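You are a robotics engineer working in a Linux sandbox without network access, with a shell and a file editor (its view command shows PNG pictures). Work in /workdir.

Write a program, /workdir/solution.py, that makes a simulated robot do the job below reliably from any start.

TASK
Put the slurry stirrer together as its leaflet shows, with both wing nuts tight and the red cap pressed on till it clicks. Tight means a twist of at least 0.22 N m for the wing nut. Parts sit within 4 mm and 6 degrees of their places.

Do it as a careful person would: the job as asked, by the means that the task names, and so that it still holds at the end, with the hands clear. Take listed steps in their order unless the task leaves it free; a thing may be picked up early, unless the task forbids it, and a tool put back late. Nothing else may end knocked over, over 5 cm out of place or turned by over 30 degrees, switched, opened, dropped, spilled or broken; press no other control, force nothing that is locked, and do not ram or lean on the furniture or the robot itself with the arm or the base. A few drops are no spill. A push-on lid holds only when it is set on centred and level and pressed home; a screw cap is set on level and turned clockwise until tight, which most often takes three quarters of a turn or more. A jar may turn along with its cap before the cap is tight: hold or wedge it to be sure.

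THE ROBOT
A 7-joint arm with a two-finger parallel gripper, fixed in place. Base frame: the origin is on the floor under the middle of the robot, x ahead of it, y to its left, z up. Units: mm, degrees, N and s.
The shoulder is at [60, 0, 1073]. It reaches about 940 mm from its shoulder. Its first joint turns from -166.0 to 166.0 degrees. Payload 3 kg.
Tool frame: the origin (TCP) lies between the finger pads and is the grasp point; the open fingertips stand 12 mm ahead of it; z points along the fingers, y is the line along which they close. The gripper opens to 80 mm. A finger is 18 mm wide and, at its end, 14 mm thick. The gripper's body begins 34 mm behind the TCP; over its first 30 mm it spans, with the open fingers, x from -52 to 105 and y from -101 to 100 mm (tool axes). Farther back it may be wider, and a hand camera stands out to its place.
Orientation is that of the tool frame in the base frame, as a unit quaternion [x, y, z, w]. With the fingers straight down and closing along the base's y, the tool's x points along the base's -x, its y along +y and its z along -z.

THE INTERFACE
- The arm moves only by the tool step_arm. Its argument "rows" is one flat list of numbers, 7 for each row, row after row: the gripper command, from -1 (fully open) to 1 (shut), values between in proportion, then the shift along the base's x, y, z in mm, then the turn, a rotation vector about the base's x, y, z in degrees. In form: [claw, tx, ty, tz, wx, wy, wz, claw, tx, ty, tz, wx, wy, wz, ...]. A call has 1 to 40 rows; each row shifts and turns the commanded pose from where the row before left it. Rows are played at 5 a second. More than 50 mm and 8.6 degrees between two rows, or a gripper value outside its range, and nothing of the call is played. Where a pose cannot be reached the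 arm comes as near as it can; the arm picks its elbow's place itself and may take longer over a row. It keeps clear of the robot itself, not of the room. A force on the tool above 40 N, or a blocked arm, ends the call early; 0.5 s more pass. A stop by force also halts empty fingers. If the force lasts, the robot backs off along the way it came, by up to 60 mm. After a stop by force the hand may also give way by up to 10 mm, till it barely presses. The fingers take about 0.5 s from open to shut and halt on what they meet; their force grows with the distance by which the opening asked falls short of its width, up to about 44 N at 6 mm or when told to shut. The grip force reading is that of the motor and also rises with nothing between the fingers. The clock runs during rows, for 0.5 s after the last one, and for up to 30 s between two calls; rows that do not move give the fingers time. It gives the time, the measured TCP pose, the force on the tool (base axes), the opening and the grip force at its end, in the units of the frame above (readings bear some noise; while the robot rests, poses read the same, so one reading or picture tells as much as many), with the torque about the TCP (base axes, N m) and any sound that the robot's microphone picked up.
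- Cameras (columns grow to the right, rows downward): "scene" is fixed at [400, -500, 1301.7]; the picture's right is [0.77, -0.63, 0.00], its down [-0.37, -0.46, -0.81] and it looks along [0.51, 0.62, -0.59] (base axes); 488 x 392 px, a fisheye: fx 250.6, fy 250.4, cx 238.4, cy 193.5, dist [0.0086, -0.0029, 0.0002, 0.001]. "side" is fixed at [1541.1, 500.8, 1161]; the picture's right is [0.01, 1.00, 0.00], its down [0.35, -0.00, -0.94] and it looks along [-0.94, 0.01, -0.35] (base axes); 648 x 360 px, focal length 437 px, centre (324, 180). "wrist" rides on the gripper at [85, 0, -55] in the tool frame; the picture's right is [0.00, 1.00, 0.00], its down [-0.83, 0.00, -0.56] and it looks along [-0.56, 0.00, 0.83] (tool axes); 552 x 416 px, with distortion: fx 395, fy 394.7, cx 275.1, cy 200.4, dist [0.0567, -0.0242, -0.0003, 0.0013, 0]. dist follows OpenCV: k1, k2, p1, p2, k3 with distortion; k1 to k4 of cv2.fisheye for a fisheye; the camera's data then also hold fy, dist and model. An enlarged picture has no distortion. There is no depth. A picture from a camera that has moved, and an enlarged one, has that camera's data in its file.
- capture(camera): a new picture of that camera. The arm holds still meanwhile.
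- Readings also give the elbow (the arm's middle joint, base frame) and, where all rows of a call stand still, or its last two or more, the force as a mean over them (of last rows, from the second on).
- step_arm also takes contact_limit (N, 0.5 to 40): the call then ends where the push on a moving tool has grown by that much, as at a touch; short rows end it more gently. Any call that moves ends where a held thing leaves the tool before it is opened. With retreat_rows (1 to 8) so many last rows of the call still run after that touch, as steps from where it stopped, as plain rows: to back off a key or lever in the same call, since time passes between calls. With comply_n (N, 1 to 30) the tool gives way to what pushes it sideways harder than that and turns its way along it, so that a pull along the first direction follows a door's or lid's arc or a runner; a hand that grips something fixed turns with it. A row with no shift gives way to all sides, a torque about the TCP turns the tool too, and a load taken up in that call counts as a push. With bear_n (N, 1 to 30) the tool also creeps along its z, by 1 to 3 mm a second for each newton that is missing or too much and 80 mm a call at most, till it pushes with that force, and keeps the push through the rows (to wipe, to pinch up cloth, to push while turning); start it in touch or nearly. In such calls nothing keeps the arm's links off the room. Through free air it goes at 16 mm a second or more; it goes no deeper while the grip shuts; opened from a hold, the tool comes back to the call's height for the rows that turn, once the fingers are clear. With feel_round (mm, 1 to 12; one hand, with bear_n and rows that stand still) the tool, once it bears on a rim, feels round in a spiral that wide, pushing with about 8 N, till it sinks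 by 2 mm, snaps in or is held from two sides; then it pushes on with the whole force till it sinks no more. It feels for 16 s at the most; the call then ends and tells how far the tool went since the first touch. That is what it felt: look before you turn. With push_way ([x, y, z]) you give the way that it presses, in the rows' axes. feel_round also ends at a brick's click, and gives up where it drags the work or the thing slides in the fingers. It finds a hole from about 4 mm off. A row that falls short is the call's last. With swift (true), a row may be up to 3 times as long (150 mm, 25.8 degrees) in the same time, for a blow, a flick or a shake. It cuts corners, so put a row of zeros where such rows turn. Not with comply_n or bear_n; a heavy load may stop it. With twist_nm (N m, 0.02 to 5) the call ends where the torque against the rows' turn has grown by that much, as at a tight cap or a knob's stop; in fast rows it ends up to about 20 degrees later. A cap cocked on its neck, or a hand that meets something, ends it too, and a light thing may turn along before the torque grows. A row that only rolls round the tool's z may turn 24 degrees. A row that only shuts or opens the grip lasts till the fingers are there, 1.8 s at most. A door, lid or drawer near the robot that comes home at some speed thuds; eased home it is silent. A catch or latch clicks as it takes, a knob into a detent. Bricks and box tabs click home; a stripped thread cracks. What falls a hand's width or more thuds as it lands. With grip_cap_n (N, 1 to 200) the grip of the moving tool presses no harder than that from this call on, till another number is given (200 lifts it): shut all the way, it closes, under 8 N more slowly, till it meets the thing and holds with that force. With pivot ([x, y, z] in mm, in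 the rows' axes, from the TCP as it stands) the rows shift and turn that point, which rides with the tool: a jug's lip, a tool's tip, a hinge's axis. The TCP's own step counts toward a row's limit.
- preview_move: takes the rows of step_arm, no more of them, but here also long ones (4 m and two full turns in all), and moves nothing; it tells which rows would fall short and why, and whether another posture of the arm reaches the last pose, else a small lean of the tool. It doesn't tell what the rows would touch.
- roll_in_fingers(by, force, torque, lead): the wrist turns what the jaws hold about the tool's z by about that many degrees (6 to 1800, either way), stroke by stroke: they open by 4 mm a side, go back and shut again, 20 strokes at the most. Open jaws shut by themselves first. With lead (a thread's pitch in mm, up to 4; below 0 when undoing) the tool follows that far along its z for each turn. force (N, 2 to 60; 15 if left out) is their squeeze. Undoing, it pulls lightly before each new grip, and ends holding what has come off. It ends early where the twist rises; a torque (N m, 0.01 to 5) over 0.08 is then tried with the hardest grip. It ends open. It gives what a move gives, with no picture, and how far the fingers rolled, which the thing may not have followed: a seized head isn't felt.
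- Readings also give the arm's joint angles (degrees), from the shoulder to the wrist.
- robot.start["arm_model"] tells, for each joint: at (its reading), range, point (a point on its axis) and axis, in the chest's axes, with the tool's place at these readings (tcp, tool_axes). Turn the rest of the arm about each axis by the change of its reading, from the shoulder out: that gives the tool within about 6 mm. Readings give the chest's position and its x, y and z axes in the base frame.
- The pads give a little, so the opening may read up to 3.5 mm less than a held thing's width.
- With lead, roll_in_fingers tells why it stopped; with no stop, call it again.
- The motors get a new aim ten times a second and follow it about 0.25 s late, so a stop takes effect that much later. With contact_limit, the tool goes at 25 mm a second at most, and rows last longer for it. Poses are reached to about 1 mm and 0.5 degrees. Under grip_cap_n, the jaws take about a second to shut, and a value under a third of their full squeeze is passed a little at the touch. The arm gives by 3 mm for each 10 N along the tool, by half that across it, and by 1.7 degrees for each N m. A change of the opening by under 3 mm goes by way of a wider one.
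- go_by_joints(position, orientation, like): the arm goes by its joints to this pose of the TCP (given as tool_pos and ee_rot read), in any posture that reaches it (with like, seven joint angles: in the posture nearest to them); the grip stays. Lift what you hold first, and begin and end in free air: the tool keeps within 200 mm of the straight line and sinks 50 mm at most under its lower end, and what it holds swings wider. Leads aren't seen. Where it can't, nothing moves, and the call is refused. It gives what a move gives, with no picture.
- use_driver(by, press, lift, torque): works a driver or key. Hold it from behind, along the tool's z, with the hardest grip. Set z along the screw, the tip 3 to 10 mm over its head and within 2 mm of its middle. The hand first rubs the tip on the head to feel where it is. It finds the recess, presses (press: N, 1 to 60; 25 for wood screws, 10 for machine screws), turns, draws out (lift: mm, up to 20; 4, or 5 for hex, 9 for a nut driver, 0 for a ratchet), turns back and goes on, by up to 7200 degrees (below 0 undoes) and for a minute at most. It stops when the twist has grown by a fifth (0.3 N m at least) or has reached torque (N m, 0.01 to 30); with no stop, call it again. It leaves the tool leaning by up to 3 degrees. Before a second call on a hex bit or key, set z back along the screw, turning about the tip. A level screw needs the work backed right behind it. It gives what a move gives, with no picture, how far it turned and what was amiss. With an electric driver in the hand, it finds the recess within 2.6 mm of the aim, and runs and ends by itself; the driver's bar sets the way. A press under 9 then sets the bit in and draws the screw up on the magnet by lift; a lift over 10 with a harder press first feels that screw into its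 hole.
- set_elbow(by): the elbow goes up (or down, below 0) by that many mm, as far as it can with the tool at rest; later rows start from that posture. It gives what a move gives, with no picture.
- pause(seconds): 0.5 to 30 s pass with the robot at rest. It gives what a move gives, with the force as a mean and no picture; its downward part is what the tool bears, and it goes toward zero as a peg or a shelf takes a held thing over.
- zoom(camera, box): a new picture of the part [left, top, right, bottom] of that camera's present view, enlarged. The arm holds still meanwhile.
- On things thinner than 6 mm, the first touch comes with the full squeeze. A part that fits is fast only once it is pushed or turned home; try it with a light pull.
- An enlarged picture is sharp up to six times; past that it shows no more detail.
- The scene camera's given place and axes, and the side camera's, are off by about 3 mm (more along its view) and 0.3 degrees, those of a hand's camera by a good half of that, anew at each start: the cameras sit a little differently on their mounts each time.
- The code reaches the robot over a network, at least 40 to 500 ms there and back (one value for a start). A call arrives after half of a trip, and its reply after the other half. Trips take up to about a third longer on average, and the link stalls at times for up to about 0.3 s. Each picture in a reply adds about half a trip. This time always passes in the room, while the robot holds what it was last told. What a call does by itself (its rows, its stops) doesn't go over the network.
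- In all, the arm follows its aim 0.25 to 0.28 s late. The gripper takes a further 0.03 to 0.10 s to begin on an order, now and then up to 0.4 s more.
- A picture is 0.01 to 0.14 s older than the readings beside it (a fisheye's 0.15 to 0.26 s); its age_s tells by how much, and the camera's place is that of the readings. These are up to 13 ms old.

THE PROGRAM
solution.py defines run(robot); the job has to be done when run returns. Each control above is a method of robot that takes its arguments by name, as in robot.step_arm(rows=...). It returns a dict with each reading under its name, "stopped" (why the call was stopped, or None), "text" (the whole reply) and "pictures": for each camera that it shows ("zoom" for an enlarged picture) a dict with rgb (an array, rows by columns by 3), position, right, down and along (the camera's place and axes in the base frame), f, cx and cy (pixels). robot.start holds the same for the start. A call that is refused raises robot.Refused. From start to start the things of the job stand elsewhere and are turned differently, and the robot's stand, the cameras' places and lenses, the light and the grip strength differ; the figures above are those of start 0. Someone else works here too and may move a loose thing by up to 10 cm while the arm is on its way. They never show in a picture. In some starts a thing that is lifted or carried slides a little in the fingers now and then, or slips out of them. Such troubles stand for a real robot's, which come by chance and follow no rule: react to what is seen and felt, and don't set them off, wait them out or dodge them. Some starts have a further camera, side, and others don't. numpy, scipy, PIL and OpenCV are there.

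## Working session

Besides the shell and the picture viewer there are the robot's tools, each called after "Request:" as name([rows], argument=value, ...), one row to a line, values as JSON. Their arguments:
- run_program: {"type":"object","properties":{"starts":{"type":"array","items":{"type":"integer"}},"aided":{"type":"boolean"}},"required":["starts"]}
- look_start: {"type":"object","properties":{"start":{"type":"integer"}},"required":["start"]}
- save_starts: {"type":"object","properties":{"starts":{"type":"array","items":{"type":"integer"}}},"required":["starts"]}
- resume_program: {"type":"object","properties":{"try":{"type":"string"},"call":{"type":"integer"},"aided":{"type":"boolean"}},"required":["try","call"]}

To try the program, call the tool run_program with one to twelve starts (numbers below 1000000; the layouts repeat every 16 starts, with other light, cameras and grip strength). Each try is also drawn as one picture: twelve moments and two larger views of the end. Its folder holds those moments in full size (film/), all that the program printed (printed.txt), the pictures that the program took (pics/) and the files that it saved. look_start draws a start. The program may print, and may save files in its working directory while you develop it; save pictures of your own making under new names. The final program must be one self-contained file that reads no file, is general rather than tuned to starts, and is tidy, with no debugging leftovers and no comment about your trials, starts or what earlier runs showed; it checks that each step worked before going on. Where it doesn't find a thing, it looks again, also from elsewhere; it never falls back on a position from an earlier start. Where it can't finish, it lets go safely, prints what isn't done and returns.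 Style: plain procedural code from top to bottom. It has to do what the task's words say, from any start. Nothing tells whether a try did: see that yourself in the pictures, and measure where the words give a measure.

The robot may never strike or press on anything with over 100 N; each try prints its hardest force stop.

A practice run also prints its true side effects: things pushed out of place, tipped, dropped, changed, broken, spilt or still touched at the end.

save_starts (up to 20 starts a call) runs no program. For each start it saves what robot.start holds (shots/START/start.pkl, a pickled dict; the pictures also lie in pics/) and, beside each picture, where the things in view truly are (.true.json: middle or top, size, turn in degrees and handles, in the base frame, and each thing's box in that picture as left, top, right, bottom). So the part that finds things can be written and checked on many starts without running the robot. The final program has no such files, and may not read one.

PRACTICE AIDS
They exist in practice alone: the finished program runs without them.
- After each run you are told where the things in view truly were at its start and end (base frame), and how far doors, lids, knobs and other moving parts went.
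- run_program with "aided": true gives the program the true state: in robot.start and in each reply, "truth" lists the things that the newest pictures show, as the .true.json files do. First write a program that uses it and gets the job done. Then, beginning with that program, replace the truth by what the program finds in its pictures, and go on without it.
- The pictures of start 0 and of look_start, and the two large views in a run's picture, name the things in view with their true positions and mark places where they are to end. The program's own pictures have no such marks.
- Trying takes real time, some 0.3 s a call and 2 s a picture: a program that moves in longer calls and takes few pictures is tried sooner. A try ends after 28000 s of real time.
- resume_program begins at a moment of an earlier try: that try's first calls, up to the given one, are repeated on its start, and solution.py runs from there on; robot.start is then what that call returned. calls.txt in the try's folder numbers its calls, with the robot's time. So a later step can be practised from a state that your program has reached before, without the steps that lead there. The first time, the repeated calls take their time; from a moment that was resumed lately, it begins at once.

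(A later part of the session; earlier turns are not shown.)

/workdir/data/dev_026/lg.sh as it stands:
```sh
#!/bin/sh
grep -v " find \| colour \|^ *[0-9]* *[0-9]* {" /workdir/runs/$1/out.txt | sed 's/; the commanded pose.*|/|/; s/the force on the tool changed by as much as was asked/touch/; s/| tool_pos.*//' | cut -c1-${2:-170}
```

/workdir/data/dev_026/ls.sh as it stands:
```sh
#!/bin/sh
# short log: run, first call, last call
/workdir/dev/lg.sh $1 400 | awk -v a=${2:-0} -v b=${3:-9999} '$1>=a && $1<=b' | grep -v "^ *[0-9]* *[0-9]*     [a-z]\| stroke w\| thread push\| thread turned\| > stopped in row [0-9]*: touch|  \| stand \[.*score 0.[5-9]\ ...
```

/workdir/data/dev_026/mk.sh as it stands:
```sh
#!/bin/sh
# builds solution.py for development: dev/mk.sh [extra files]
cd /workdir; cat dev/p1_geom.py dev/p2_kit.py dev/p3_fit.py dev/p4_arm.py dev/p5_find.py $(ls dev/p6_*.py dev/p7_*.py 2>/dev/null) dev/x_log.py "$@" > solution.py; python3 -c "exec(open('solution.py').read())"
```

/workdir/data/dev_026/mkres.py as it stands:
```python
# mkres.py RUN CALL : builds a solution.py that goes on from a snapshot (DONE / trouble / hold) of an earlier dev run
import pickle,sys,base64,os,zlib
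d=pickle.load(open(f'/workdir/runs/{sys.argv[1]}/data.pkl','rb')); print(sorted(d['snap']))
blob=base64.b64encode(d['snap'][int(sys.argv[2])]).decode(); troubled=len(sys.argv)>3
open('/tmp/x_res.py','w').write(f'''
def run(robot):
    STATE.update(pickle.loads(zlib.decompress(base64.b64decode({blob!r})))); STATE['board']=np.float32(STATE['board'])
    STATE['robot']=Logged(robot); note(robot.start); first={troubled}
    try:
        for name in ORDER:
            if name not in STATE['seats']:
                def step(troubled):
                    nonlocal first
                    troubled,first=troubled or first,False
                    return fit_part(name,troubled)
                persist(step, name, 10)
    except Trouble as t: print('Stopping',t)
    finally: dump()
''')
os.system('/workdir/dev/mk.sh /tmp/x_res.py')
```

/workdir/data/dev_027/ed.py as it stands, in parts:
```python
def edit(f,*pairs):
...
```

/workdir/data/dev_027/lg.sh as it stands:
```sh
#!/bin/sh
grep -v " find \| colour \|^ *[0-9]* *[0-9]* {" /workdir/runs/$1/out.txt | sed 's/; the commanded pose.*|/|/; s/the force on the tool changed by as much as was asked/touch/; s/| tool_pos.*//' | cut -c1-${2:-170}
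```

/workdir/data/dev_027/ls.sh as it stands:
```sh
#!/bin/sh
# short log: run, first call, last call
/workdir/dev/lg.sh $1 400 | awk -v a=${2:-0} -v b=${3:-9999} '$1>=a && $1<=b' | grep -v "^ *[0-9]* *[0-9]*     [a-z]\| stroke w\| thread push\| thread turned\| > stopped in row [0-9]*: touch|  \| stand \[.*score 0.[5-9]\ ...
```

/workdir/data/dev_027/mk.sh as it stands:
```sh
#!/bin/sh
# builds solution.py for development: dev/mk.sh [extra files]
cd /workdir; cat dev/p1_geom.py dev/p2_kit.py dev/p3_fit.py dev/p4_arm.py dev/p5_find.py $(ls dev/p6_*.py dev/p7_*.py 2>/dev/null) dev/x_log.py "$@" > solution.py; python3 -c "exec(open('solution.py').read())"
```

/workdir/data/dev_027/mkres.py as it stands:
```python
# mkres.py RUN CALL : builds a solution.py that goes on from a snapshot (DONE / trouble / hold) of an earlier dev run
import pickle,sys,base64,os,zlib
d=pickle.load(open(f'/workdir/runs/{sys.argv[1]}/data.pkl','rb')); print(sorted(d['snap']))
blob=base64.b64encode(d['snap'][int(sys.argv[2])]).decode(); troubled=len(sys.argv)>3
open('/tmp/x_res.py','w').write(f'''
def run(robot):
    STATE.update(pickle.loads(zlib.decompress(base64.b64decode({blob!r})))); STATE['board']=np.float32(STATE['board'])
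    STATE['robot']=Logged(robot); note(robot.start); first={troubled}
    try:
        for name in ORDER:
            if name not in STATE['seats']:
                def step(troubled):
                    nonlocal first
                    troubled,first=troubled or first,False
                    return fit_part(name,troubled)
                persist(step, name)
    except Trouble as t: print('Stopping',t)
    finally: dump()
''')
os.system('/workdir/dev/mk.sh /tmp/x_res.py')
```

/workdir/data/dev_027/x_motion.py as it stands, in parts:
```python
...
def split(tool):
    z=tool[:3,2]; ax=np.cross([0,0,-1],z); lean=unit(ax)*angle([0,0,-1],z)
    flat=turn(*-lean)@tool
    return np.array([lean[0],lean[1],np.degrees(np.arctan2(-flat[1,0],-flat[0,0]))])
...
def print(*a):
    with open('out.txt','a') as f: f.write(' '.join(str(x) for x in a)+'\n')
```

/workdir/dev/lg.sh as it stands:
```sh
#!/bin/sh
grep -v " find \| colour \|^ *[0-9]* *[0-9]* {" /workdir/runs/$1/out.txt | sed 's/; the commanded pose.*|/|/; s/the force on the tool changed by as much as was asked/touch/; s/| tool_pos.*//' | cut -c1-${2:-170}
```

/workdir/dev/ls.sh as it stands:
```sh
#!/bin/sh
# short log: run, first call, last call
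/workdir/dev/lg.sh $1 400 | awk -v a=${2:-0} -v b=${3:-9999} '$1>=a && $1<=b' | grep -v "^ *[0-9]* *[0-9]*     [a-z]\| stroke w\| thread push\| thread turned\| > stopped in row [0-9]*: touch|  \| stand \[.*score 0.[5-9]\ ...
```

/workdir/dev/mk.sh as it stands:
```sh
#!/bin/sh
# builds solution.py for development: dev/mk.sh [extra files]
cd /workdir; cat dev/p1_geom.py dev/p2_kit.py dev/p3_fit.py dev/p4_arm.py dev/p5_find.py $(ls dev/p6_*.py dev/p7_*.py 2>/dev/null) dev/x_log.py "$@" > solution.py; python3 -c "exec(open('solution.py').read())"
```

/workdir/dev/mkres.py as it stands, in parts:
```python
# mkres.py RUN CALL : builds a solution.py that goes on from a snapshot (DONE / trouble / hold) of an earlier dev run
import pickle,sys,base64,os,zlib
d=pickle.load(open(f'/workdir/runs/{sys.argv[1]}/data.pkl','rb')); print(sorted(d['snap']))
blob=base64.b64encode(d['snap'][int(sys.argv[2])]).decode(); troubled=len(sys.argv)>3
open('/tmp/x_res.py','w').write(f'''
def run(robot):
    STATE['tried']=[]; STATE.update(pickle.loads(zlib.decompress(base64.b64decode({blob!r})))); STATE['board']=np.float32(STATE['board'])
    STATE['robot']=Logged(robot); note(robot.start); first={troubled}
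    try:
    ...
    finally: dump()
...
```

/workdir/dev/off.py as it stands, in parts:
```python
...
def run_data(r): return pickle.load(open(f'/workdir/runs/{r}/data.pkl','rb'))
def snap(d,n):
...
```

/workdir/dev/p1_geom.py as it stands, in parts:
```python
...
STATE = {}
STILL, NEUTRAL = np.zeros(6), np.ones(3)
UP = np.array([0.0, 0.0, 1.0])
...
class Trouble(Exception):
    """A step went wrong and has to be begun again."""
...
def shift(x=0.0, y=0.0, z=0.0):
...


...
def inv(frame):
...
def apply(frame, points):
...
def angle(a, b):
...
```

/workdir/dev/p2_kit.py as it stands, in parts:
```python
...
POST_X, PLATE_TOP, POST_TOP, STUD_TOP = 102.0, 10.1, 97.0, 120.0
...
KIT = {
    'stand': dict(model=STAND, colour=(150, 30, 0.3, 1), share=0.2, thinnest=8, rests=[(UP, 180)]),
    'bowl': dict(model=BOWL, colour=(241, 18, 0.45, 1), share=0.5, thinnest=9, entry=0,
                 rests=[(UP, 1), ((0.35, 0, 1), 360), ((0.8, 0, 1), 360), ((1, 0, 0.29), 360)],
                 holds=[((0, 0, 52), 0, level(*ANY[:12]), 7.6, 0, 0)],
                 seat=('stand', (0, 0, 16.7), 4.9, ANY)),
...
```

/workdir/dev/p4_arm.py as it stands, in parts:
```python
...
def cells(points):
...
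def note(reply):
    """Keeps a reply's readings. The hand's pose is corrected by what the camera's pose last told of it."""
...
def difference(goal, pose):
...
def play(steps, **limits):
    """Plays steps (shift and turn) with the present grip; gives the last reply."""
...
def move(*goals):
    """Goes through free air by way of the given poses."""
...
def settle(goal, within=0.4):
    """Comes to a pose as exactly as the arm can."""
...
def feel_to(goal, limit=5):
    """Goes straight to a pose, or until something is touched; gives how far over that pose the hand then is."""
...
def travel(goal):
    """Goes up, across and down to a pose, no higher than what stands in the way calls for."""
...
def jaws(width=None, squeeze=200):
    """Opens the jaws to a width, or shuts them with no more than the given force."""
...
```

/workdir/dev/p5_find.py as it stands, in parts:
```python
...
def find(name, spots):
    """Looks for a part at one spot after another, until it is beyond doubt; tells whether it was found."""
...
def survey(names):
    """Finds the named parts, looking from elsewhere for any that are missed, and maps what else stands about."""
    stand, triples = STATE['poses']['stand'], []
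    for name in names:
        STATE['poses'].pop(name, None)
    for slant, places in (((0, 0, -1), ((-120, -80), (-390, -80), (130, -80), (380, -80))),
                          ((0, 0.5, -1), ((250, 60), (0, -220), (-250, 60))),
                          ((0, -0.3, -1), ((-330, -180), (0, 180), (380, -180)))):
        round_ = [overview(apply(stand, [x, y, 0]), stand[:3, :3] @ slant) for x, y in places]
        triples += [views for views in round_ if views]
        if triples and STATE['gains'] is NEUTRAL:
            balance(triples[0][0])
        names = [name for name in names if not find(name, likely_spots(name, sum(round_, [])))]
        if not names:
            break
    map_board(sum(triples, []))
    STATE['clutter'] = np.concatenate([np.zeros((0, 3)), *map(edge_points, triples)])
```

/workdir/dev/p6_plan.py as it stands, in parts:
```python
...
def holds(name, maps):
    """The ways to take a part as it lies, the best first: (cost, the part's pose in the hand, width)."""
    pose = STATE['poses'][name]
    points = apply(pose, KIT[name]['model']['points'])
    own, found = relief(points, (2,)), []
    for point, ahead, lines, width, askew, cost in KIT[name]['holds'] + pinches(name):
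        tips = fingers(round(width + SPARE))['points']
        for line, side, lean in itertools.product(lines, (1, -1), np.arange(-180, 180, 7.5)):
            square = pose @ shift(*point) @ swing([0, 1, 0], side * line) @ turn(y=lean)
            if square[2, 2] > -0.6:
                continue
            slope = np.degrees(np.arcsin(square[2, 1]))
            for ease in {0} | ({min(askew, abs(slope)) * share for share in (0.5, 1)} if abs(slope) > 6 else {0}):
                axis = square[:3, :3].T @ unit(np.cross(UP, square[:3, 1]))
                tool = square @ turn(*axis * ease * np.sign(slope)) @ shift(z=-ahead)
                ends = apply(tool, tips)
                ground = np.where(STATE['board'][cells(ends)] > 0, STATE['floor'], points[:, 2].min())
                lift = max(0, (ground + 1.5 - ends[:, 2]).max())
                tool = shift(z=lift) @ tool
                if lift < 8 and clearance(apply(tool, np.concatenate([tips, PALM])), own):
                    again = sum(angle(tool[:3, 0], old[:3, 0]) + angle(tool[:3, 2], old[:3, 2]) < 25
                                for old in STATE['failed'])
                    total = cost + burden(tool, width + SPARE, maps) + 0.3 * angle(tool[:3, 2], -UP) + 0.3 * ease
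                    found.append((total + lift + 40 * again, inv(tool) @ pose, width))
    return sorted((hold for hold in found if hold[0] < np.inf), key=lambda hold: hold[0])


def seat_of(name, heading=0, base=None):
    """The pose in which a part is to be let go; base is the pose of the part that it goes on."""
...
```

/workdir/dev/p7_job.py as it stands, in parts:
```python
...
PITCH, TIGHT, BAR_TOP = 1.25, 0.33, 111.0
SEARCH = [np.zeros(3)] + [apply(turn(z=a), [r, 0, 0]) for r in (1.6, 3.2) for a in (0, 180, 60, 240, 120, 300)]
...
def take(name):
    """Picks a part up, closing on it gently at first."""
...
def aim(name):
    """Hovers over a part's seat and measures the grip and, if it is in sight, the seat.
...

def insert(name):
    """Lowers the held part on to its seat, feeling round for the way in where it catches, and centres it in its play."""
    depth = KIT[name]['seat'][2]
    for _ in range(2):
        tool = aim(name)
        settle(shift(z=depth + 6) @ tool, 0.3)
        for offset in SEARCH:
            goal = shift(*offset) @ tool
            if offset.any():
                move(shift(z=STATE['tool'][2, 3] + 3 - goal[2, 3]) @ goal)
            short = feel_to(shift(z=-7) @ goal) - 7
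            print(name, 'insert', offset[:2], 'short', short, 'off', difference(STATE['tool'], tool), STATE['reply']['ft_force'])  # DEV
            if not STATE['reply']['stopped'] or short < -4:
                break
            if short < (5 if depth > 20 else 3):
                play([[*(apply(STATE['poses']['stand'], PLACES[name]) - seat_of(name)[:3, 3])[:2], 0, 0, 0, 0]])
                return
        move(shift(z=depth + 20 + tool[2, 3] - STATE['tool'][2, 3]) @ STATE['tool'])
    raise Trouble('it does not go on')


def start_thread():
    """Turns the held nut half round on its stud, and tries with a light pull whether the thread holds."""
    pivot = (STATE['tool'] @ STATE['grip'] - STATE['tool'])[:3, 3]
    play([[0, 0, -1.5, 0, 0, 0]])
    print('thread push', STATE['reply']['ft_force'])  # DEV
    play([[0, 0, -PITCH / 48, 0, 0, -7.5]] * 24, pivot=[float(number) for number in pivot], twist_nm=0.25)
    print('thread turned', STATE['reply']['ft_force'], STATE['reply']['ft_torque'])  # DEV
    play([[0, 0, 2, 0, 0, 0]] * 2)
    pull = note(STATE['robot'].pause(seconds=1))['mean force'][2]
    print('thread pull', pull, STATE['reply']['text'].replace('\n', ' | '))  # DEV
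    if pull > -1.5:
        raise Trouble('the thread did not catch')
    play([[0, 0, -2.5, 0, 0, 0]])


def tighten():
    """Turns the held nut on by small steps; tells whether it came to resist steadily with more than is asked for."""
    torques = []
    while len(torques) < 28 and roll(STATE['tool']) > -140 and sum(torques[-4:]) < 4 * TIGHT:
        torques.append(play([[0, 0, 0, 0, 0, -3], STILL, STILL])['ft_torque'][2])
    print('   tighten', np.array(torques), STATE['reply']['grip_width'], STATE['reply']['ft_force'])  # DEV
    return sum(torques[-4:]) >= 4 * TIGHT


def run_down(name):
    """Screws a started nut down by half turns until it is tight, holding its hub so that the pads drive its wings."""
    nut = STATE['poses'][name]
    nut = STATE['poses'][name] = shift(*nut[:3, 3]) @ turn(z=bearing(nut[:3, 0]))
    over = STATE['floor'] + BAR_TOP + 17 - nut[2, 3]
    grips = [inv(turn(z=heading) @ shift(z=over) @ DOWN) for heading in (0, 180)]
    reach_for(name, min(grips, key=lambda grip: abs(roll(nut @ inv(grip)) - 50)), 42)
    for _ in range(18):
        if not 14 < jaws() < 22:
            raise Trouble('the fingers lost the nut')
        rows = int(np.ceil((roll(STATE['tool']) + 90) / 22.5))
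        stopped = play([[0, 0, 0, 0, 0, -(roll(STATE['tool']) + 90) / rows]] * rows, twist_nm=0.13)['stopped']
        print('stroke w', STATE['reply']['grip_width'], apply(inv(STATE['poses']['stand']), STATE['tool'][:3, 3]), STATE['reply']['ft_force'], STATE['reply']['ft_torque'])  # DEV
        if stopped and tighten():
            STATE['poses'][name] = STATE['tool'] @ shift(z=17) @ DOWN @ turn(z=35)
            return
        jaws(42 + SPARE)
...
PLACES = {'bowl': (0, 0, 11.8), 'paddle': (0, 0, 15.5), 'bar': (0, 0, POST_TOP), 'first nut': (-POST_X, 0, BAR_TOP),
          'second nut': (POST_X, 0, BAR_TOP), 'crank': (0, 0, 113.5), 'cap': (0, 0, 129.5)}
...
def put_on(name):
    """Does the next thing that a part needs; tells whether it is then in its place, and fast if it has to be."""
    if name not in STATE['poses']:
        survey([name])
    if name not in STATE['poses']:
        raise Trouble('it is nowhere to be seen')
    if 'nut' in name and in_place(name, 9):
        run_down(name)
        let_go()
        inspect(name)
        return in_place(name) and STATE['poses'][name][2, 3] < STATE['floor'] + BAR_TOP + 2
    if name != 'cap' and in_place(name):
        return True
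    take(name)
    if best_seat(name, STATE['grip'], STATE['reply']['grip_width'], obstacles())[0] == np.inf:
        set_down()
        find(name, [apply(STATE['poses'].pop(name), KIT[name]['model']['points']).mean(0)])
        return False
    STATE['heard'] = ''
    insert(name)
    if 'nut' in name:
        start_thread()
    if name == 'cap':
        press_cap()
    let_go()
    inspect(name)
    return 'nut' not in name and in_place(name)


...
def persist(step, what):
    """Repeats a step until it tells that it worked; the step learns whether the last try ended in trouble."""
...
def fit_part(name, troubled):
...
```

```bash
cd /workdir && grep -h "thread \| nut insert" runs/032_start94/out.txt | cut -c1-110; echo; grep -h "thread push\|thread turned\|thread pull\|nut insert" runs/032_start8[0135]/out.txt runs/032_start90/out.txt | cut -c1-120 | awk '{$1="";$2="";print}' | cut -c1-100; grep -n "touch" runs/032_start94/out.txt | head
```

```text
 259  463 first nut insert [0. 0.] short 1.55 off [-0.3   0.09  1.55  0.15 -0.17  0.2 ] [0.6, 0.4, 0.2]
 261  465 thread push [-0.4, 0.2, 1.8]
 262  470 thread turned [1.6, 1.0, 0.4] [0.06, 0.08, 0.01]
 264  473 thread pull -0.54 time_s: 472.9 | tool_pos: [411.4, 619.1, 901.8] | ee_rot: [-0.131, 0.991, 0.0, -0.
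 264  473 The first nut: the thread did not catch.
 324  587 first nut insert [0. 0.] short 1.30 off [-0.25  0.07  1.3  -0.2  -0.06  0.14] [-0.6, -0.7, 0.0]
 326  589 thread push [-0.1, -0.7, 1.4]
 327  594 thread turned [0.8, 0.5, -0.7] [-0.02, 0.0, 0.03]
 329  596 thread pull -11.09 time_s: 596.5 | tool_pos: [412.0, 618.8, 898.8] | ee_rot: [-0.005, 1.0, -0.002, -
 444  784 second nut insert [0. 0.] short 1.61 off [ 0.49 -0.01  1.61  0.23 -0.18 -0.32] [-0.7, -0.3, 0.4]
 446  785 thread push [1.7, -0.5, 0.9]
 447  791 thread turned [0.8, 1.2, 2.8] [0.05, 0.01, 0.01]
 449  793 thread pull -0.26 time_s: 793.4 | tool_pos: [553.6, 474.5, 902.8] | ee_rot: [0.12, 0.993, 0.008, 0.0
 449  793 The second nut: the thread did not catch.
 512  907 second nut insert [0. 0.] short 0.10 off [-0.38  0.01  0.1   0.    0.23 -0.15] [-0.1, -0.2, 0.1]
 514  909 thread push [0.4, -0.2, 1.8]
 515  914 thread turned [5.8, -0.4, -0.1] [-0.03, 0.03, -0.02]
 517  917 thread pull -5.67 time_s: 916.6 | tool_pos: [554.9, 474.0, 896.9] | ee_rot: [0.117, 0.993, 0.005, -0

  first nut insert [0. 0.] short 0.84 off [ 0.14 0.3 0.84 -0.03 -0.03 0.34] [0.1, 0.6, 0.9]
  thread push [-0.1, -2.1, 3.2]
  thread turned [1.2, -2.9, 3.0] [-0.03, 0.01, -0.03]
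  thread pull -8.00 time_s: 431.7 | tool_pos: [410.7, 690.2, 897.3] | ee_rot: [-0.134, 0.991, -0.001
  second nut insert [0. 0.] short -0.01 off [-0.46 -0.1 -0.01 0.12 -0.13 -0.01] [-0.6, -0.8, 1.7]
  thread push [0.4, 0.1, 2.1]
  thread turned [3.7, 0.6, 1.9] [0.19, -0.09, 0.0]
  thread pull -4.13 time_s: 611.6 | tool_pos: [555.0, 545.2, 900.2] | ee_rot: [-0.002, 0.998, 0.0, 0
  first nut insert [0. 0.] short -0.02 off [-0.45 -0.08 -0.02 -0.29 -0.27 0.1 ] [-1.8, 0.4, -1.5]
  thread push [-5.4, 1.0, 1.0]
  thread turned [-1.5, -0.2, 2.7] [0.22, -0.09, -0.02]
  thread pull -6.74 time_s: 404.4 | tool_pos: [579.1, 296.4, 900.0] | ee_rot: [0.252, 0.968, 0.003, 
  second nut insert [0. 0.] short -0.23 off [-0.18 -0.12 -0.23 -0.01 -0.28 0.09] [-0.8, -0.4, 0.7]
  thread push [-2.1, -0.5, 2.2]
  thread turned [0.7, -4.2, -0.2] [0.02, -0.01, 0.01]
  thread pull -7.76 time_s: 859.8 | tool_pos: [577.3, 92.9, 897.0] | ee_rot: [0.381, 0.925, 0.005, 0
  first nut insert [0. 0.] short 0.18 off [ 0.01 0.52 0.18 0.05 -0.15 0.08] [-0.4, -0.3, 0.2]
  thread push [0.4, 0.6, 2.5]
  thread turned [0.8, -4.2, 0.3] [-0.04, 0.01, -0.02]
  thread pull -5.10 time_s: 395.4 | tool_pos: [583.0, -234.4, 898.3] | ee_rot: [0.601, 0.796, 0.058,
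  second nut insert [0. 0.] short 0.41 off [-0.07 0.25 0.41 -0.07 0.22 -0.12] [1.1, 0.2, 0.4]
  thread push [-3.7, 1.5, 2.5]
  thread turned [1.1, -0.1, -1.2] [0.0, 0.08, 0.02]
  thread pull -8.63 time_s: 586.1 | tool_pos: [443.3, -361.4, 900.9] | ee_rot: [0.794, 0.604, -0.051
  first nut insert [0. 0.] short 1.77 off [-0.36 0.1 1.77 -0.05 -0.21 0.31] [0.3, -0.9, -0.2]
  thread push [-0.6, -0.1, 3.0]
  thread turned [0.0, 0.7, 0.1] [-0.02, 0.03, -0.03]
  thread pull -10.28 time_s: 387.0 | tool_pos: [374.7, 724.3, 897.7] | ee_rot: [-0.133, 0.991, 0.005
  second nut insert [0. 0.] short -0.44 off [-0.1 -0.09 -0.44 0.28 -0.09 -0.07] [0.4, 0.2, -0.6]
  thread push [0.6, 0.7, 1.6]
  thread turned [3.0, -0.3, 1.9] [-0.04, -0.03, 0.02]
  thread pull -3.39 time_s: 675.1 | tool_pos: [536.8, 580.5, 902.1] | ee_rot: [0.001, 0.998, -0.003,
  first nut insert [0. 0.] short 1.60 off [-0.23 -0.21 1.6 0.25 -0.11 -0.37] [-0.1, -0.3, 0.2]
  thread push [-3.6, -3.1, 2.1]
  thread turned [1.8, -1.9, 0.0] [-0.02, 0.02, 0.0]
  thread pull -11.15 time_s: 404.5 | tool_pos: [446.1, 654.2, 897.0] | ee_rot: [0.0, 1.0, 0.003, 0.0
  second nut insert [0. 0.] short -0.16 off [-0.26 0.29 -0.16 -0.01 0.07 0.11] [0.1, 0.3, -1.3]
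  thread push [-0.1, -0.2, 1.6]
  thread turned [0.8, -1.2, 3.2] [-0.03, 0.01, 0.01]
  thread pull -4.68 time_s: 661.4 | tool_pos: [591.3, 509.7, 897.7] | ee_rot: [0.132, 0.991, -0.004,
```

```bash
cd /workdir && python3 - <<'E'
import glob,re
rows=[]
for f in sorted(glob.glob('runs/0[23]*/out.txt')):
    s=p=t=None; hold=None
    for l in open(f):
        if 'nut hold' in l: hold=l.split('hold')[1][:26]
        m=re.search(r'nut insert \[(.*?)\] short (\S+) off \[(.*?)\]',l)
        if m: s=(m[1],float(m[2]),m[3])
        m=re.search(r'thread push \[(.*)\]',l)
        if m: p=m[1]
        m=re.search(r'thread turned \[(.*?)\] \[(.*?)\]',l)
        if m: t=m[1],m[2]
        m=re.search(r'thread pull (\S+)',l)
        if m: rows.append((f.split('/')[1],float(m[1]),s,p,t,hold))
print(len(rows))
for r in rows:
    if r[1]>-3.2: print(r[0],r[1],r[2][:2],'|',r[3],'|',r[4],r[5])
import numpy as np
sh=np.array([r[2][1] for r in rows]); ok=np.array([r[1]<-1.5 for r in rows])
for lo,hi in ((-3,-0.5),(-0.5,0.3),(0.3,1),(1,1.5),(1.5,3.1)): k=(sh>=lo)&(sh<hi); print(lo,hi,k.sum(),(~ok[k]).sum())
pz=np.array([float(r[3].split(',')[2]) for r in rows])
for lo,hi in ((-3,1),(1,2),(2,3),(3,9)): k=(pz>=lo)&(pz<hi); print('push',lo,hi,k.sum(),(~ok[k]).sum())
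E
```

```text
66
021_start33 0.0 ('0. 0.', 1.81) | -3.4, 0.2, 4.4 | ('0.2, 0.4, 3.4', '0.06, 0.05, 0.02')  42 [-0.  0. 24.] cost 13.
021_start41 -2.5 ('0. 0.', -0.05) | -2.5, 1.2, 4.2 | ('4.6, 1.0, 1.3', '-0.07, -0.04, 0.04')  42 [-0. -0. 21.] cost 11.
029_start44 -2.76 ('0. 0.', 0.15) | -3.3, -1.7, 2.4 | ('1.3, -3.6, 2.8', '0.03, 0.03, -0.03')  42 [-0.  0. 21.] cost 26.
029_start48 -3.15 ('0. 0.', 0.81) | -1.2, -1.7, 3.6 | ('0.5, -1.1, 2.6', '0.02, 0.02, 0.0')  42 [ 0. -0. 21.] cost 19.
031_start71 -0.38 ('0. 0.', 1.13) | 0.0, -0.3, 2.6 | ('-1.0, 0.9, 2.5', '0.0, 0.06, -0.01')  42 [ 0. -0. 21.] cost 13.
032_start94 -0.54 ('0. 0.', 1.55) | -0.4, 0.2, 1.8 | ('1.6, 1.0, 0.4', '0.06, 0.08, 0.01')  42 [ 0. -0. 21.] cost 13.
032_start94 -0.26 ('0. 0.', 1.61) | 1.7, -0.5, 0.9 | ('0.8, 1.2, 2.8', '0.05, 0.01, 0.01')  42 [-0. -0. 21.] cost 11.
-3 -0.5 1 0
-0.5 0.3 34 0
0.3 1 20 0
1 1.5 5 1
1.5 3.1 6 3
push -3 1 7 1
push 1 2 21 1
push 2 3 24 1
push 3 9 14 1
```

```bash
cd /workdir && for f in runs/02[1-9]*/out.txt runs/032*/out.txt; do grep -q FORCED $f && continue; n=$(grep -c "slipped out" $f); [ $n -gt 0 ] && { echo -n "$f: "; grep "slipped out" $f | awk '{printf "%s %s %s(%s); ",$4,$5,"",$1}'; grep -m1 "bowl lifted" $f | awk '{printf " grip %s",$6}'; echo; }; done; ls -d runs/02[1-9]* runs/032* | wc -l
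```

```text
runs/021_start32/out.txt: first nut: (181); 
runs/021_start33/out.txt: first nut: (201); 
runs/021_start37/out.txt: bar: it (285); bar: it (685); 
runs/021_start41/out.txt: crank: it (531); 
runs/021_start43/out.txt: bowl: it (110); second nut: (432); second nut: (482); 
runs/026_start32/out.txt: crank: it (418); 
runs/026_start33/out.txt: bowl: it (101); second nut: (560); second nut: (662); 
runs/029_start48/out.txt: second nut: (339);  grip 14.90
runs/029_start49/out.txt: first nut: (193);  grip 14.50
runs/032_start80/out.txt: crank: it (431); crank: it (481);  grip 19.90
36
```

View /workdir/runs/032_start80/film.png

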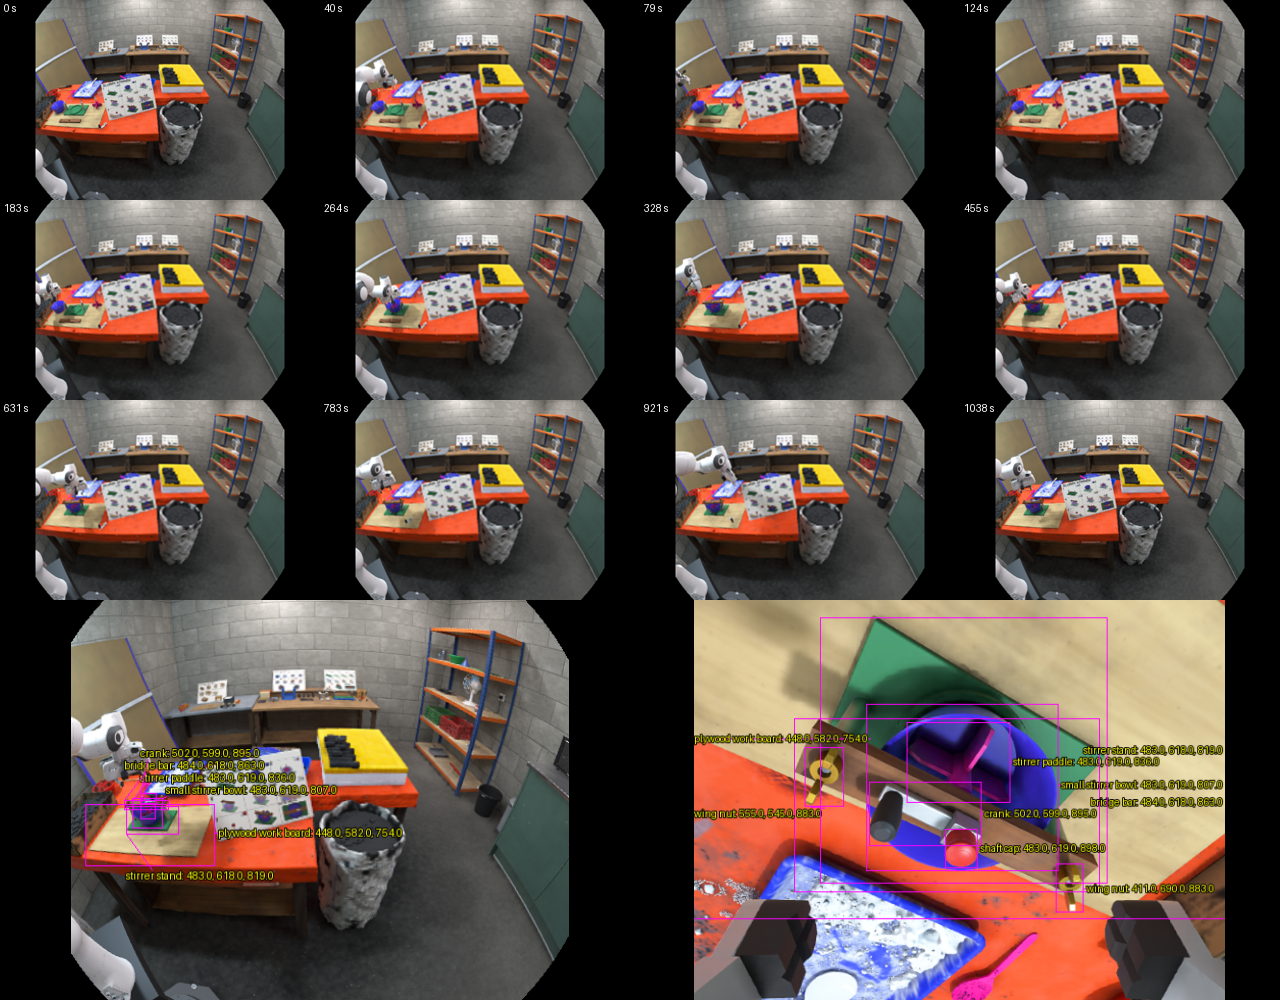

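```bash
cd /workdir && python3 - <<'E'
exec(open('/workdir/dev/off.py').read())
import glob,re
for f in sorted(glob.glob('runs/02[1-9]*/out.txt')+glob.glob('runs/032*/out.txt')):
    L=open(f).read().split('\n')
    if any('FORCED' in l for l in L) or not any('slipped out' in l for l in L): continue
    try: d=run_data(f.split('/')[1])
    except Exception as e: print(f,'no data'); continue
    S=d['state']['poses']['stand']; J={j[0]:j for j in d.get('joints',[])}
    for i,l in enumerate(L):
        if 'slipped out' in l:
            n=int(l.split()[0]); name=l.split('The ')[1].split(':')[0]
            at=apply(inv(S),J[n][2]).round() if n in J else None
            nxt=[x for x in L[i:] if name+' hold' in x][:1]
            land=None
            if nxt:
                k=int(nxt[0].split()[0])
                if k in d.get('snap',{}):
                    snap(d,k); p=inv(STATE['poses']['stand'])@STATE['poses'][name]; land=(p[:3,3].round(),round(angle(p[:3,2],UP)))
            print(f.split('/')[1],name,'hand at',at,'landed',land)
E
```

```text
021_start32 first nut hand at None landed None
021_start33 first nut hand at None landed None
021_start37 bar hand at None landed None
021_start37 bar hand at None landed None
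021_start41 crank hand at None landed None
021_start43 bowl hand at None landed None
021_start43 second nut hand at None landed None
021_start43 second nut hand at None landed None
026_start32 crank hand at [ 307. -145.  178.] landed (array([465., -97.,   5.]), 97)
026_start33 bowl hand at [-108.    7.  199.] landed (array([-225.,    1.,   -2.]), 0)
026_start33 second nut hand at [-157. -160.   82.] landed (array([-182., -130.,    8.]), 90)
026_start33 second nut hand at [-216. -114.   45.] landed (array([-251.,  -52.,   14.]), 116)
029_start48 second nut hand at [ 77. -12. 188.] landed None
029_start49 first nut hand at [-257.  -64.  126.] landed (array([-241.,  -40.,   14.]), 117)
032_start80 crank hand at [ 217. -118.   49.] landed (array([ 217., -118.,    0.]), 0)
032_start80 crank hand at [ 218. -119.   60.] landed (array([ 212., -110.,    0.]), 0)
```

```bash
cd /workdir && python3 - <<'E'
exec(open('dev/ed.py').read())
edit('p7_job.py',
(('def insert(','def tighten('),'''def start_thread():
    """Turns the held nut half round on its stud; tells whether the thread then holds against a light pull."""
    pivot = (STATE['tool'] @ STATE['grip'] - STATE['tool'])[:3, 3]
    play([[0, 0, -1.5, 0, 0, 0]])
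    print('thread push', STATE['reply']['ft_force'])  # DEV
    play([[0, 0, -PITCH / 48, 0, 0, -7.5]] * 24, pivot=[float(number) for number in pivot], twist_nm=0.25)
    print('thread turned', STATE['reply']['ft_force'], STATE['reply']['ft_torque'])  # DEV
    play([[0, 0, 2, 0, 0, 0]] * 2)
    pull = -note(STATE['robot'].pause(seconds=1))['mean force'][2]
    print('thread pull', -pull)  # DEV
    play([[0, 0, -2.5, 0, 0, 0]])
    return pull > 1.5


def feel_in(name, tool):
    """Lowers the hand to a pose, feeling round for the way in where the held part catches; tells whether it got there."""
    depth = KIT[name]['seat'][2]
    settle(shift(z=depth + 6) @ tool, 0.3)
    for offset in SEARCH:
        goal = shift(*offset) @ tool
        if offset.any():
            move(shift(z=STATE['tool'][2, 3] + 3 - goal[2, 3]) @ goal)
        short = feel_to(shift(z=-7) @ goal) - 7
        print(name, 'insert', offset[:2], 'short', short, 'off', difference(STATE['tool'], tool), STATE['reply']['ft_force'])  # DEV
        if not STATE['reply']['stopped'] or short < -4:
            break
        if short < (5 if depth > 20 else 3):
            return True
    return False


def insert(name):
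    """Puts the held part on its seat and centres it in its play; a nut is started on its thread."""
    for _ in range(3):
        tool = aim(name)
        if feel_in(name, tool):
            play([[*(apply(STATE['poses']['stand'], PLACES[name]) - seat_of(name)[:3, 3])[:2], 0, 0, 0, 0]])
            if 'nut' not in name or start_thread():
                return
        rise = KIT[name]['seat'][2] + 20 + tool[2, 3] - STATE['tool'][2, 3]
        if feel_to(shift(z=rise) @ STATE['tool'], 12) < -5:
            break
    raise Trouble('it does not go on')


'''),
("""    if 'nut' in name:
        start_thread()
""",""))
edit('p5_find.py',
("""        if not names:
            break
    map_board""","""        if not names:
            break
    for name in names:
        find(name, apply(stand, [[x, y, PLATE_TOP] for x in (-100, 100) for y in (-50, 50)]))
    map_board"""))
edit('p6_plan.py',
("""                lift = max(0, (ground + 1.5 - ends[:, 2]).max())
""","""                ground = np.maximum(ground + 1.5, np.minimum(maps[2][cells(ends)] + 0.1, points[:, 2].min() + 4))
                lift = max(0, (ground - ends[:, 2]).max())
"""))
E
grep -n "ground" dev/p6_plan.py; cat dev/mkexp.py; cat dev/ev.sh | tail -1 | cut -c1-50
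```

```text
45:                ground = np.where(STATE['board'][cells(ends)] > 0, STATE['floor'], points[:, 2].min())
46:                ground = np.maximum(ground + 1.5, np.minimum(maps[2][cells(ends)] + 0.1, points[:, 2].min() + 4))
47:                lift = max(0, (ground - ends[:, 2]).max())
# mkexp.py RUN SNAPCALL LOGCALL body.py : builds a solution.py that restores a state and runs body(robot)
import pickle,sys,base64,os,zlib
d=pickle.load(open(f'/workdir/runs/{sys.argv[1]}/data.pkl','rb')); print(sorted(d['snap']))
S=pickle.loads(zlib.decompress(d['snap'][int(sys.argv[2])]))
if int(sys.argv[3]):
    e=max((e for e in d['log'] if e['n']<=int(sys.argv[3])),key=lambda e:e['n']); print('log',e['n'],e['tag']); S.update(e['state'])
blob=base64.b64encode(zlib.compress(pickle.dumps(S))).decode()
open('/tmp/x_res.py','w').write(open(sys.argv[4]).read()+f'''
def run(robot):
    STATE['tried']=[]; STATE.update(pickle.loads(zlib.decompress(base64.b64decode({blob!r})))); STATE['board']=np.float32(STATE['board'])
    STATE['robot']=Logged(robot); note(robot.start)
    try: experiment()
    except Trouble as t: print('Stopping',t)
    finally: dump()
''')
os.system('/workdir/dev/mk.sh /tmp/x_res.py')
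/workdir/dev/ls.sh $1 ${2:-0} ${3:-9999} 165 | gre
```

```bash
cd /workdir && cat > /tmp/body.py <<'E'
def experiment():
    name='first nut'
    take(name)
    S=STATE['poses']['stand']
    goal=STATE['tool'].copy(); goal[:3,3]=apply(S,[-92,-55,125]); travel(goal)
    STATE['held']=None; jaws(60); play([STILL]*5)
    first=True
    def step(troubled):
        nonlocal first
        troubled,first=troubled or first,False
        return fit_part(name,troubled)
    persist(step,name)
E
python3 dev/mkexp.py 032_start90 185 0 /tmp/body.py; grep -n "^18[3-6] \|^ *18[3-6]" runs/032_start90/calls.txt | cut -c1-100
```

```text
[90, 119, 120, 149, 150, 184, 185, 295, 296, 319, 427, 428, 459, 460, 497]
183:183 351.7 s zoom
184:184 352.1 s zoom
185:185 353.8 s preview_move
186:186 355.5 s step_arm
```

Request:
resume_program(try="032_start90", call=185, aided=true)

```text
start 90: the program ran to its end; ended at 822 s after 241 calls; force stops 0; side effects: none; picture: runs/033_start90/film.png
truly, at the start (base frame, mm): small stirrer bowl middle [365.0, 742.0, 795.0], turned -45.0 degrees; stirrer paddle middle [693.0, 468.0, 820.0], turned -137.0 degrees; bridge bar middle [412.0, 476.0, 766.0], turned -43.0 degrees; crank middle [434.0, 320.0, 773.0], turned -29.0 degrees; wing nut middle [319.0, 616.0, 772.0], turned 42.0 degrees; wing nut middle [217.0, 534.0, 759.0], turned -25.0 degrees; shaft cap middle [363.0, 390.0, 759.0], turned 1.0 degrees
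truly, at the end (base frame, mm): small stirrer bowl middle [518.0, 585.0, 807.0], turned -32.0 degrees; stirrer paddle middle [519.0, 585.0, 836.0], turned 134.0 degrees; bridge bar middle [517.0, 584.0, 863.0], turned -45.0 degrees; crank middle [434.0, 320.0, 773.0], turned -29.0 degrees; wing nut middle [414.0, 610.0, 784.0], turned 44.0 degrees; wing nut middle [446.0, 656.0, 883.0], turned -121.0 degrees; shaft cap middle [363.0, 390.0, 759.0], turned 1.0 degrees; stirrer stand middle [518.0, 583.0, 819.0], turned -45.0 degrees; plywood work board middle [483.0, 546.0, 754.0], turned -45.0 degrees
```

```bash
cd /workdir && dev/ls.sh 033_start90 0 999 150 | grep -v stroke | head -50
```

```text
 1 354 first nut hold 42 [0. -0. 21.] cost 24.09 doubt 0 pick [1. 1. 132.] place [-0. 0. 180.] at [-102. -0. 118.] tilt 0
 6 372 first nut before the grasp [-0.63 -0.02 -0.05 -0.22 -0.27 0.19] score 0.56
 8 377 first nut reached, off by [-0.11 -0.43 -0.24 0.1 0.08 0.16] [-0.7, -0.4, -0.8]
 9 379 first nut grasp width 41.20 of 42 force 12.50 [-0.7, -0.8, -0.1]
 11 382 first nut lifted 41.40 25.30 to [-223. -50. 80.]
 12 382 first nut in hand [-0.08 0.5 -0.28 -0.18 0.26 -0.35] score 0.49
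 15 388 > None | : thud [0.1, 0.9, -0.1] 60.20
 96 527 first nut hold 42 [2. 6. 20.] cost 117.93 doubt 0 pick [13. -6. 65.] place [-19. -49. 168.] at [-153. -151. 4.] tilt 24
 101 560 first nut before the grasp [-0.38 -0.3 -0.34 1.11 -0.98 -0.29] score 0.50
 104 566 first nut reached, off by [-0.25 0.15 0.59 -0.1 0.02 0.15] [-0.6, -0.1, 0.5]
 106 569 first nut grasp width 40.80 of 42 force 12.30 [0.4, 0.9, 0.3]
 108 573 first nut lifted 40.30 25.20 to [-217. -121. 50.]
 109 573 first nut in hand [-0.4 0.03 0.67 -0.71 1.72 0.02] score 0.55
 112 584 first nut set down; cost 59.93 up [0. 0.41 0.91] lowest -1.11
 120 594 first nut hold 42 [-0. -0. 21.] cost 12.91 doubt 0 pick [-0. 1. -0.] place [-0. -0. 180.] at [-102. -0. 118.] tilt 0
 125 618 first nut before the grasp [0.23 0.34 -0.28 0.11 -0.92 0.46] score 0.51
 126 622 first nut reached, off by [0.25 -0.17 0.14 -0.49 0.18 -0.42] [-0.3, -0.6, 0.7]
 127 623 first nut grasp width 41.40 of 42 force 12.90 [0.3, -0.4, 0.0]
 129 627 first nut lifted 40.80 25.10 to [-222. -48. 66.]
 130 627 first nut in hand [-0.27 -0.21 -0.53 0.08 -0.02 1.64] score 0.46
 133 637 first nut in hand [-0.63 0.04 0.54 -0.33 -0.05 -1.27] score 0.53
 139 644 first nut insert [0. 0.] short 1.55 off [-0.1 -0.32 1.55 -0.03 -0.1 -0.48] [0.2, 0.1, 0.1]
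 144 654 thread pull -0.30
 148 664 first nut in hand [-1.22 -0.02 0.19 0.07 -3.57 0.01] score 0.52
 154 670 first nut insert [0. 0.] short 0.20 off [-0.82 0.39 0.2 -0.08 0.13 -0.04] [1.1, -0.1, -1.6]
 169 692 first nut inspected at [-102.08 -0.25 117.34] tilt 0.33 yaw 134.57 score 0.54
 173 703 first nut before the grasp [-0.51 0.04 0.14 -0.28 0.12 0.86] score 0.58
 175 708 first nut reached, off by [-0.64 0.11 0.59 0.03 -0.3 0.05] [0.0, -0.1, 0.1]
 231 811 tighten [0.13 0.22 0.17 0.16 0.25 0.21 0.31 0.3 0.47 0.44] 17.10 [0.6, 0.0, 0.2]
 240 821 first nut inspected at [-102.22 -0.26 110.54] tilt 0.23 yaw 104.63 score 0.55
 240 821 DONE first nut
```

```bash
cd /workdir && tail -3 runs/033_start90/calls.txt; python3 dev/mkres.py 033_start90 240
```

```text
424 821.2 s step_arm
425 821.4 s zoom
426 821.8 s zoom
[1, 96, 120, 240]
```

Request:
resume_program(try="033_start90", call=426, aided=true)

```text
start 90: the program ran to its end; ended at 1527 s after 356 calls; force stops 0; side effects: none; picture: runs/034_start90/film.png
truly, at the start (base frame, mm): small stirrer bowl middle [365.0, 742.0, 795.0], turned -45.0 degrees; stirrer paddle middle [693.0, 468.0, 820.0], turned -137.0 degrees; bridge bar middle [412.0, 476.0, 766.0], turned -43.0 degrees; crank middle [434.0, 320.0, 773.0], turned -29.0 degrees; wing nut middle [319.0, 616.0, 772.0], turned 42.0 degrees; wing nut middle [217.0, 534.0, 759.0], turned -25.0 degrees; shaft cap middle [363.0, 390.0, 759.0], turned 1.0 degrees
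truly, at the end (base frame, mm): small stirrer bowl middle [518.0, 584.0, 807.0], turned -32.0 degrees; stirrer paddle middle [517.0, 583.0, 836.0], turned 134.0 degrees; bridge bar middle [517.0, 583.0, 863.0], turned -46.0 degrees; crank middle [536.0, 563.0, 895.0], turned -46.0 degrees; wing nut middle [589.0, 509.0, 883.0], turned 134.0 degrees; wing nut middle [447.0, 655.0, 883.0], turned -121.0 degrees; shaft cap middle [517.0, 583.0, 898.0], turned 60.0 degrees; stirrer stand middle [518.0, 582.0, 819.0], turned -46.0 degrees; plywood work board middle [483.0, 546.0, 754.0], turned -45.0 degrees
```

```bash
cd /workdir && dev/ls.sh 034_start90 0 200 150 | grep -v stroke | head -40; grep "find \|score.*colour" runs/034_start90/out.txt | cut -c1-100 | head -30
```

```text
 1 822 second nut hold 42 [2. 6. 19.] cost 111.93 doubt 0 pick [14. -7. 64.] place [-19. -49. 168.] at [-151. -152. 4.] tilt 24
 6 840 second nut before the grasp [-0.59 1. -0.1 -0.53 -0.3 2.25] score 0.04
 6 840 The second nut: it is no longer where it was.
 75 964 unwound [-78.6, 51.5, 133.0, 150.8, -71.0, 79.1, -77.0] [45.1, -34.2, -1.6, 153.5, -40.6, 49.5, -97.3]
 114 1042 second nut hold 18 [-3. 2. 17.] cost 131.13 doubt 0 pick [8. -29. 193.] place [0. -30. 180.] at [-149. -150. 0.] tilt 0
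 119 1076 second nut before the grasp [-0.4 -0.64 1.3 -1.06 0.24 0.31] score 0.55
 121 1081 second nut reached, off by [-0.63 0.67 0.8 -0.04 -0.03 0.4] [0.3, -0.3, 0.2]
 122 1083 second nut grasp width 16.40 of 18 force 12.20 [0.6, -0.1, 0.6]
 124 1087 second nut lifted 16.40 25.90 to [-222. -51. 90.]
 125 1087 second nut in hand [-0.78 -0.57 0.07 -4.79 0.27 7.13] score 0.54
 128 1096 second nut set down; cost 28.31 up [-0. 0. 1.] lowest -0.63
 136 1107 second nut hold 42 [0. -0. 21.] cost 13.69 doubt 0 pick [-0. 0. 120.] place [-0. 0. 165.] at [102. -0. 118.] tilt 0
 141 1128 second nut before the grasp [-1.72 0.59 0.04 -0.12 -0.2 0.33] score 0.03
 141 1128 The second nut: it is no longer where it was.
 179 1186 second nut hold 18 [-0. -0. 15.] cost 28.37 doubt 0 pick [0. 1. 21.] place [-0. 0. 165.] at [102. -0. 118.] tilt 0
 184 1215 second nut before the grasp [-0.55 0.02 0.2 0.16 -0.67 0.21] score 0.59
 187 1221 second nut reached, off by [-0.84 -0.39 0.23 -0.02 -0.26 0.29] [-0.2, 0.1, -0.3]
 188 1223 second nut grasp width 17.50 of 18 force 12.50 [0.3, 0.4, -0.2]
 190 1226 second nut lifted 17.20 26.60 to [-221. -51. 60.]
 191 1226 second nut in hand [-0.92 0.25 0.11 0.13 0.12 0.13] score 0.51
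 194 1237 second nut in hand [-0.21 -0.05 0.2 0.15 0.15 0.08] score 0.51
 200 1245 second nut insert [0. 0.] short 0.45 off [-0.21 -0.22 0.45 0.09 -0.11 -0.05] [0.6, -1.2, 0.2]
  41  893 find second nut [118.02 684.47 768.74] 0.36
  41  893 find second nut [333.76 895.97 768.74] 0.36
  41  893 find second nut [374.18 936.89 768.74] 0.36
  43  898 find second nut [213.55 776.38 768.74] 0.36
  45  902 find second nut [263.92 826.73 768.74] 0.36
  47  906 find second nut [166.99 730.07 768.74] 0.36
  49  910 find second nut [288.17 854.84 768.74] 0.36
  51  914 find second nut [237.   802.14 768.74] 0.36
  71  949 find second nut [262.93 819.74 768.74] 0.36
  73  955 find second nut [435.04 222.69 768.74] 0.36
  73  955 find second nut [359.27 915.32 768.74] 0.36
  77  971 find second nut [127.24 687.17 768.74] 0.36
  79  981 find second nut [304.74 874.22 768.74] 0.36
  81  986 find second nut [176.25 738.79 768.74] 0.36
  83  989 find second nut [216.45 783.48 768.74] 0.36
  85  992 find second nut [192.26 752.39 768.74] 0.36
 103 1016 find second nut [369.18 962.36 768.74] 0.36
 105 1022 find second nut [241.85 792.72 768.74] 0.36
 107 1027 find second nut [286.93 838.5  768.74] 0.36
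 109 1032 find second nut [184.15 733.11 768.74] 0.36
 113 1042 second nut score 0.52 colour True tilt 1
 113 1042 find second nut [397.31 592.88 768.74] 0.52
 135 1107 second nut score 0.61 colour True tilt 0
 135 1107 find second nut [306.44 585.04 769.51] 0.61
 178 1186 second nut score 0.55 colour True tilt 1
 178 1186 find second nut [347.88 637.95 768.73] 0.55
```

```bash
cd /workdir && python3 - <<'E'
exec(open('/workdir/dev/off.py').read())
import glob
for r in sorted(glob.glob('runs/03[1-4]*')+glob.glob('runs/029*')):
    try: d=run_data(r.split('/')[1])
    except Exception: continue
    J=d['joints']; z=np.array([j[4][2] for j in J]); k=z.argmin(); j3=np.array([abs(j[3][2]) for j in J])
    print(r[5:],'lowest elbow',J[k][0],np.round(J[k][4]),'max|J3|',j3.max(),'at',J[j3.argmax()][0],np.round(J[j3.argmax()][2]))
d=run_data('034_start90')
for j in d['joints']:
    if 60<j[0]<80: print(j[0],np.round(j[2]),np.round(j[3]),np.round(j[4]))
E
```

```text
029_start44 lowest elbow 91 [ 182.  294. 1156.] max|J3| 42.5 at 68 [ 196.  694. 1083.]
029_start45 lowest elbow 131 [ 295.  137. 1253.] max|J3| 100.9 at 329 [ 414.  404. 1098.]
029_start47 lowest elbow 92 [ 173.  291. 1158.] max|J3| 35.9 at 375 [ 104.  755. 1186.]
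029_start48 lowest elbow 100 [ 155.  306. 1133.] max|J3| 135.4 at 611 [ 358.  280. 1098.]
029_start49 lowest elbow 320 [  30.  310. 1172.] max|J3| 114.6 at 325 [ 426.  406. 1098.]
029_start56 lowest elbow 187 [ 256.  255. 1139.] max|J3| 74.9 at 440 [ 495.  443. 1101.]
031_start64 lowest elbow 308 [ 102.  325. 1096.] max|J3| 61.9 at 770 [ 576.  282. 1098.]
031_start66 lowest elbow 178 [ 306.  174. 1199.] max|J3| 143.8 at 408 [426. 243. 784.]
031_start67 lowest elbow 462 [ 278. -225. 1172.] max|J3| 104.5 at 288 [ 621. -139. 1086.]
031_start68 lowest elbow 143 [ 348.  149. 1109.] max|J3| 69.5 at 422 [ 392.  522. 1101.]
031_start70 lowest elbow 93 [ 157.  307. 1135.] max|J3| 44.7 at 72 [ 177.  480. 1086.]
031_start71 lowest elbow 118 [ 348.   97. 1197.] max|J3| 53.6 at 40 [  70.  651. 1184.]
032_start80 lowest elbow 97 [ 169.  304. 1130.] max|J3| 41.8 at 501 [ 126.  749. 1185.]
032_start81 lowest elbow 58 [ 328.  135. 1199.] max|J3| 129.2 at 550 [ 468.  -21. 1099.]
032_start83 lowest elbow 388 [ 318.   44. 1264.] max|J3| 102.3 at 413 [ 437. -377. 1102.]
032_start85 lowest elbow 340 [ 157.  313. 1064.] max|J3| 41.7 at 494 [571. 462. 893.]
032_start90 lowest elbow 311 [  59.  318. 1147.] max|J3| 62.0 at 462 [ 363.  390. 1038.]
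032_start94 lowest elbow 184 [ 327.  180. 1123.] max|J3| 69.0 at 451 [489. 331. 948.]
033_start90 lowest elbow 129 [ 153.  293. 1185.] max|J3| 58.4 at 46 [ 692.  201. 1185.]
034_start90 lowest elbow 190 [ 212.  271. 1173.] max|J3| 134.4 at 74 [ 397.  232. 1099.]
62 [ 230.  294. 1141.] [ 20. -39.  30. 138.  18.  88.  -4.] [ -91.  -10. 1365.]
64 [ 238.  657. 1134.] [ 38.  32.  51.  77. -24.  83.  43.] [ 185.  179. 1315.]
66 [ 277.  618. 1134.] [ 28.  26.  54.  85. -21.  80.  38.] [ 189.  149. 1334.]
68 [ 206.  625. 1104.] [ 31.  24.  55.  92. -20.  74.  44.] [ 172.  144. 1341.]
70 [ 236.  792. 1087.] [  45.   50.   59.   71.  -72.   62. -115.] [ 202.  239. 1243.]
72 [ 397.  232. 1085.] [-79.  52. 133. 151. -71.  79. -77.] [ 163. -196. 1313.]
74 [ 397.  232. 1099.] [-78.  52. 134. 150. -70.  81. -78.] [ 162. -198. 1314.]
76 [  98.  679. 1087.] [63. 32. 25. 74.  8. 84. 69.] [ 132.  222. 1301.]
78 [ 294.  835. 1086.] [  50.   55.   45.   56.  -45.   48. -164.] [ 201.  264. 1205.]
```

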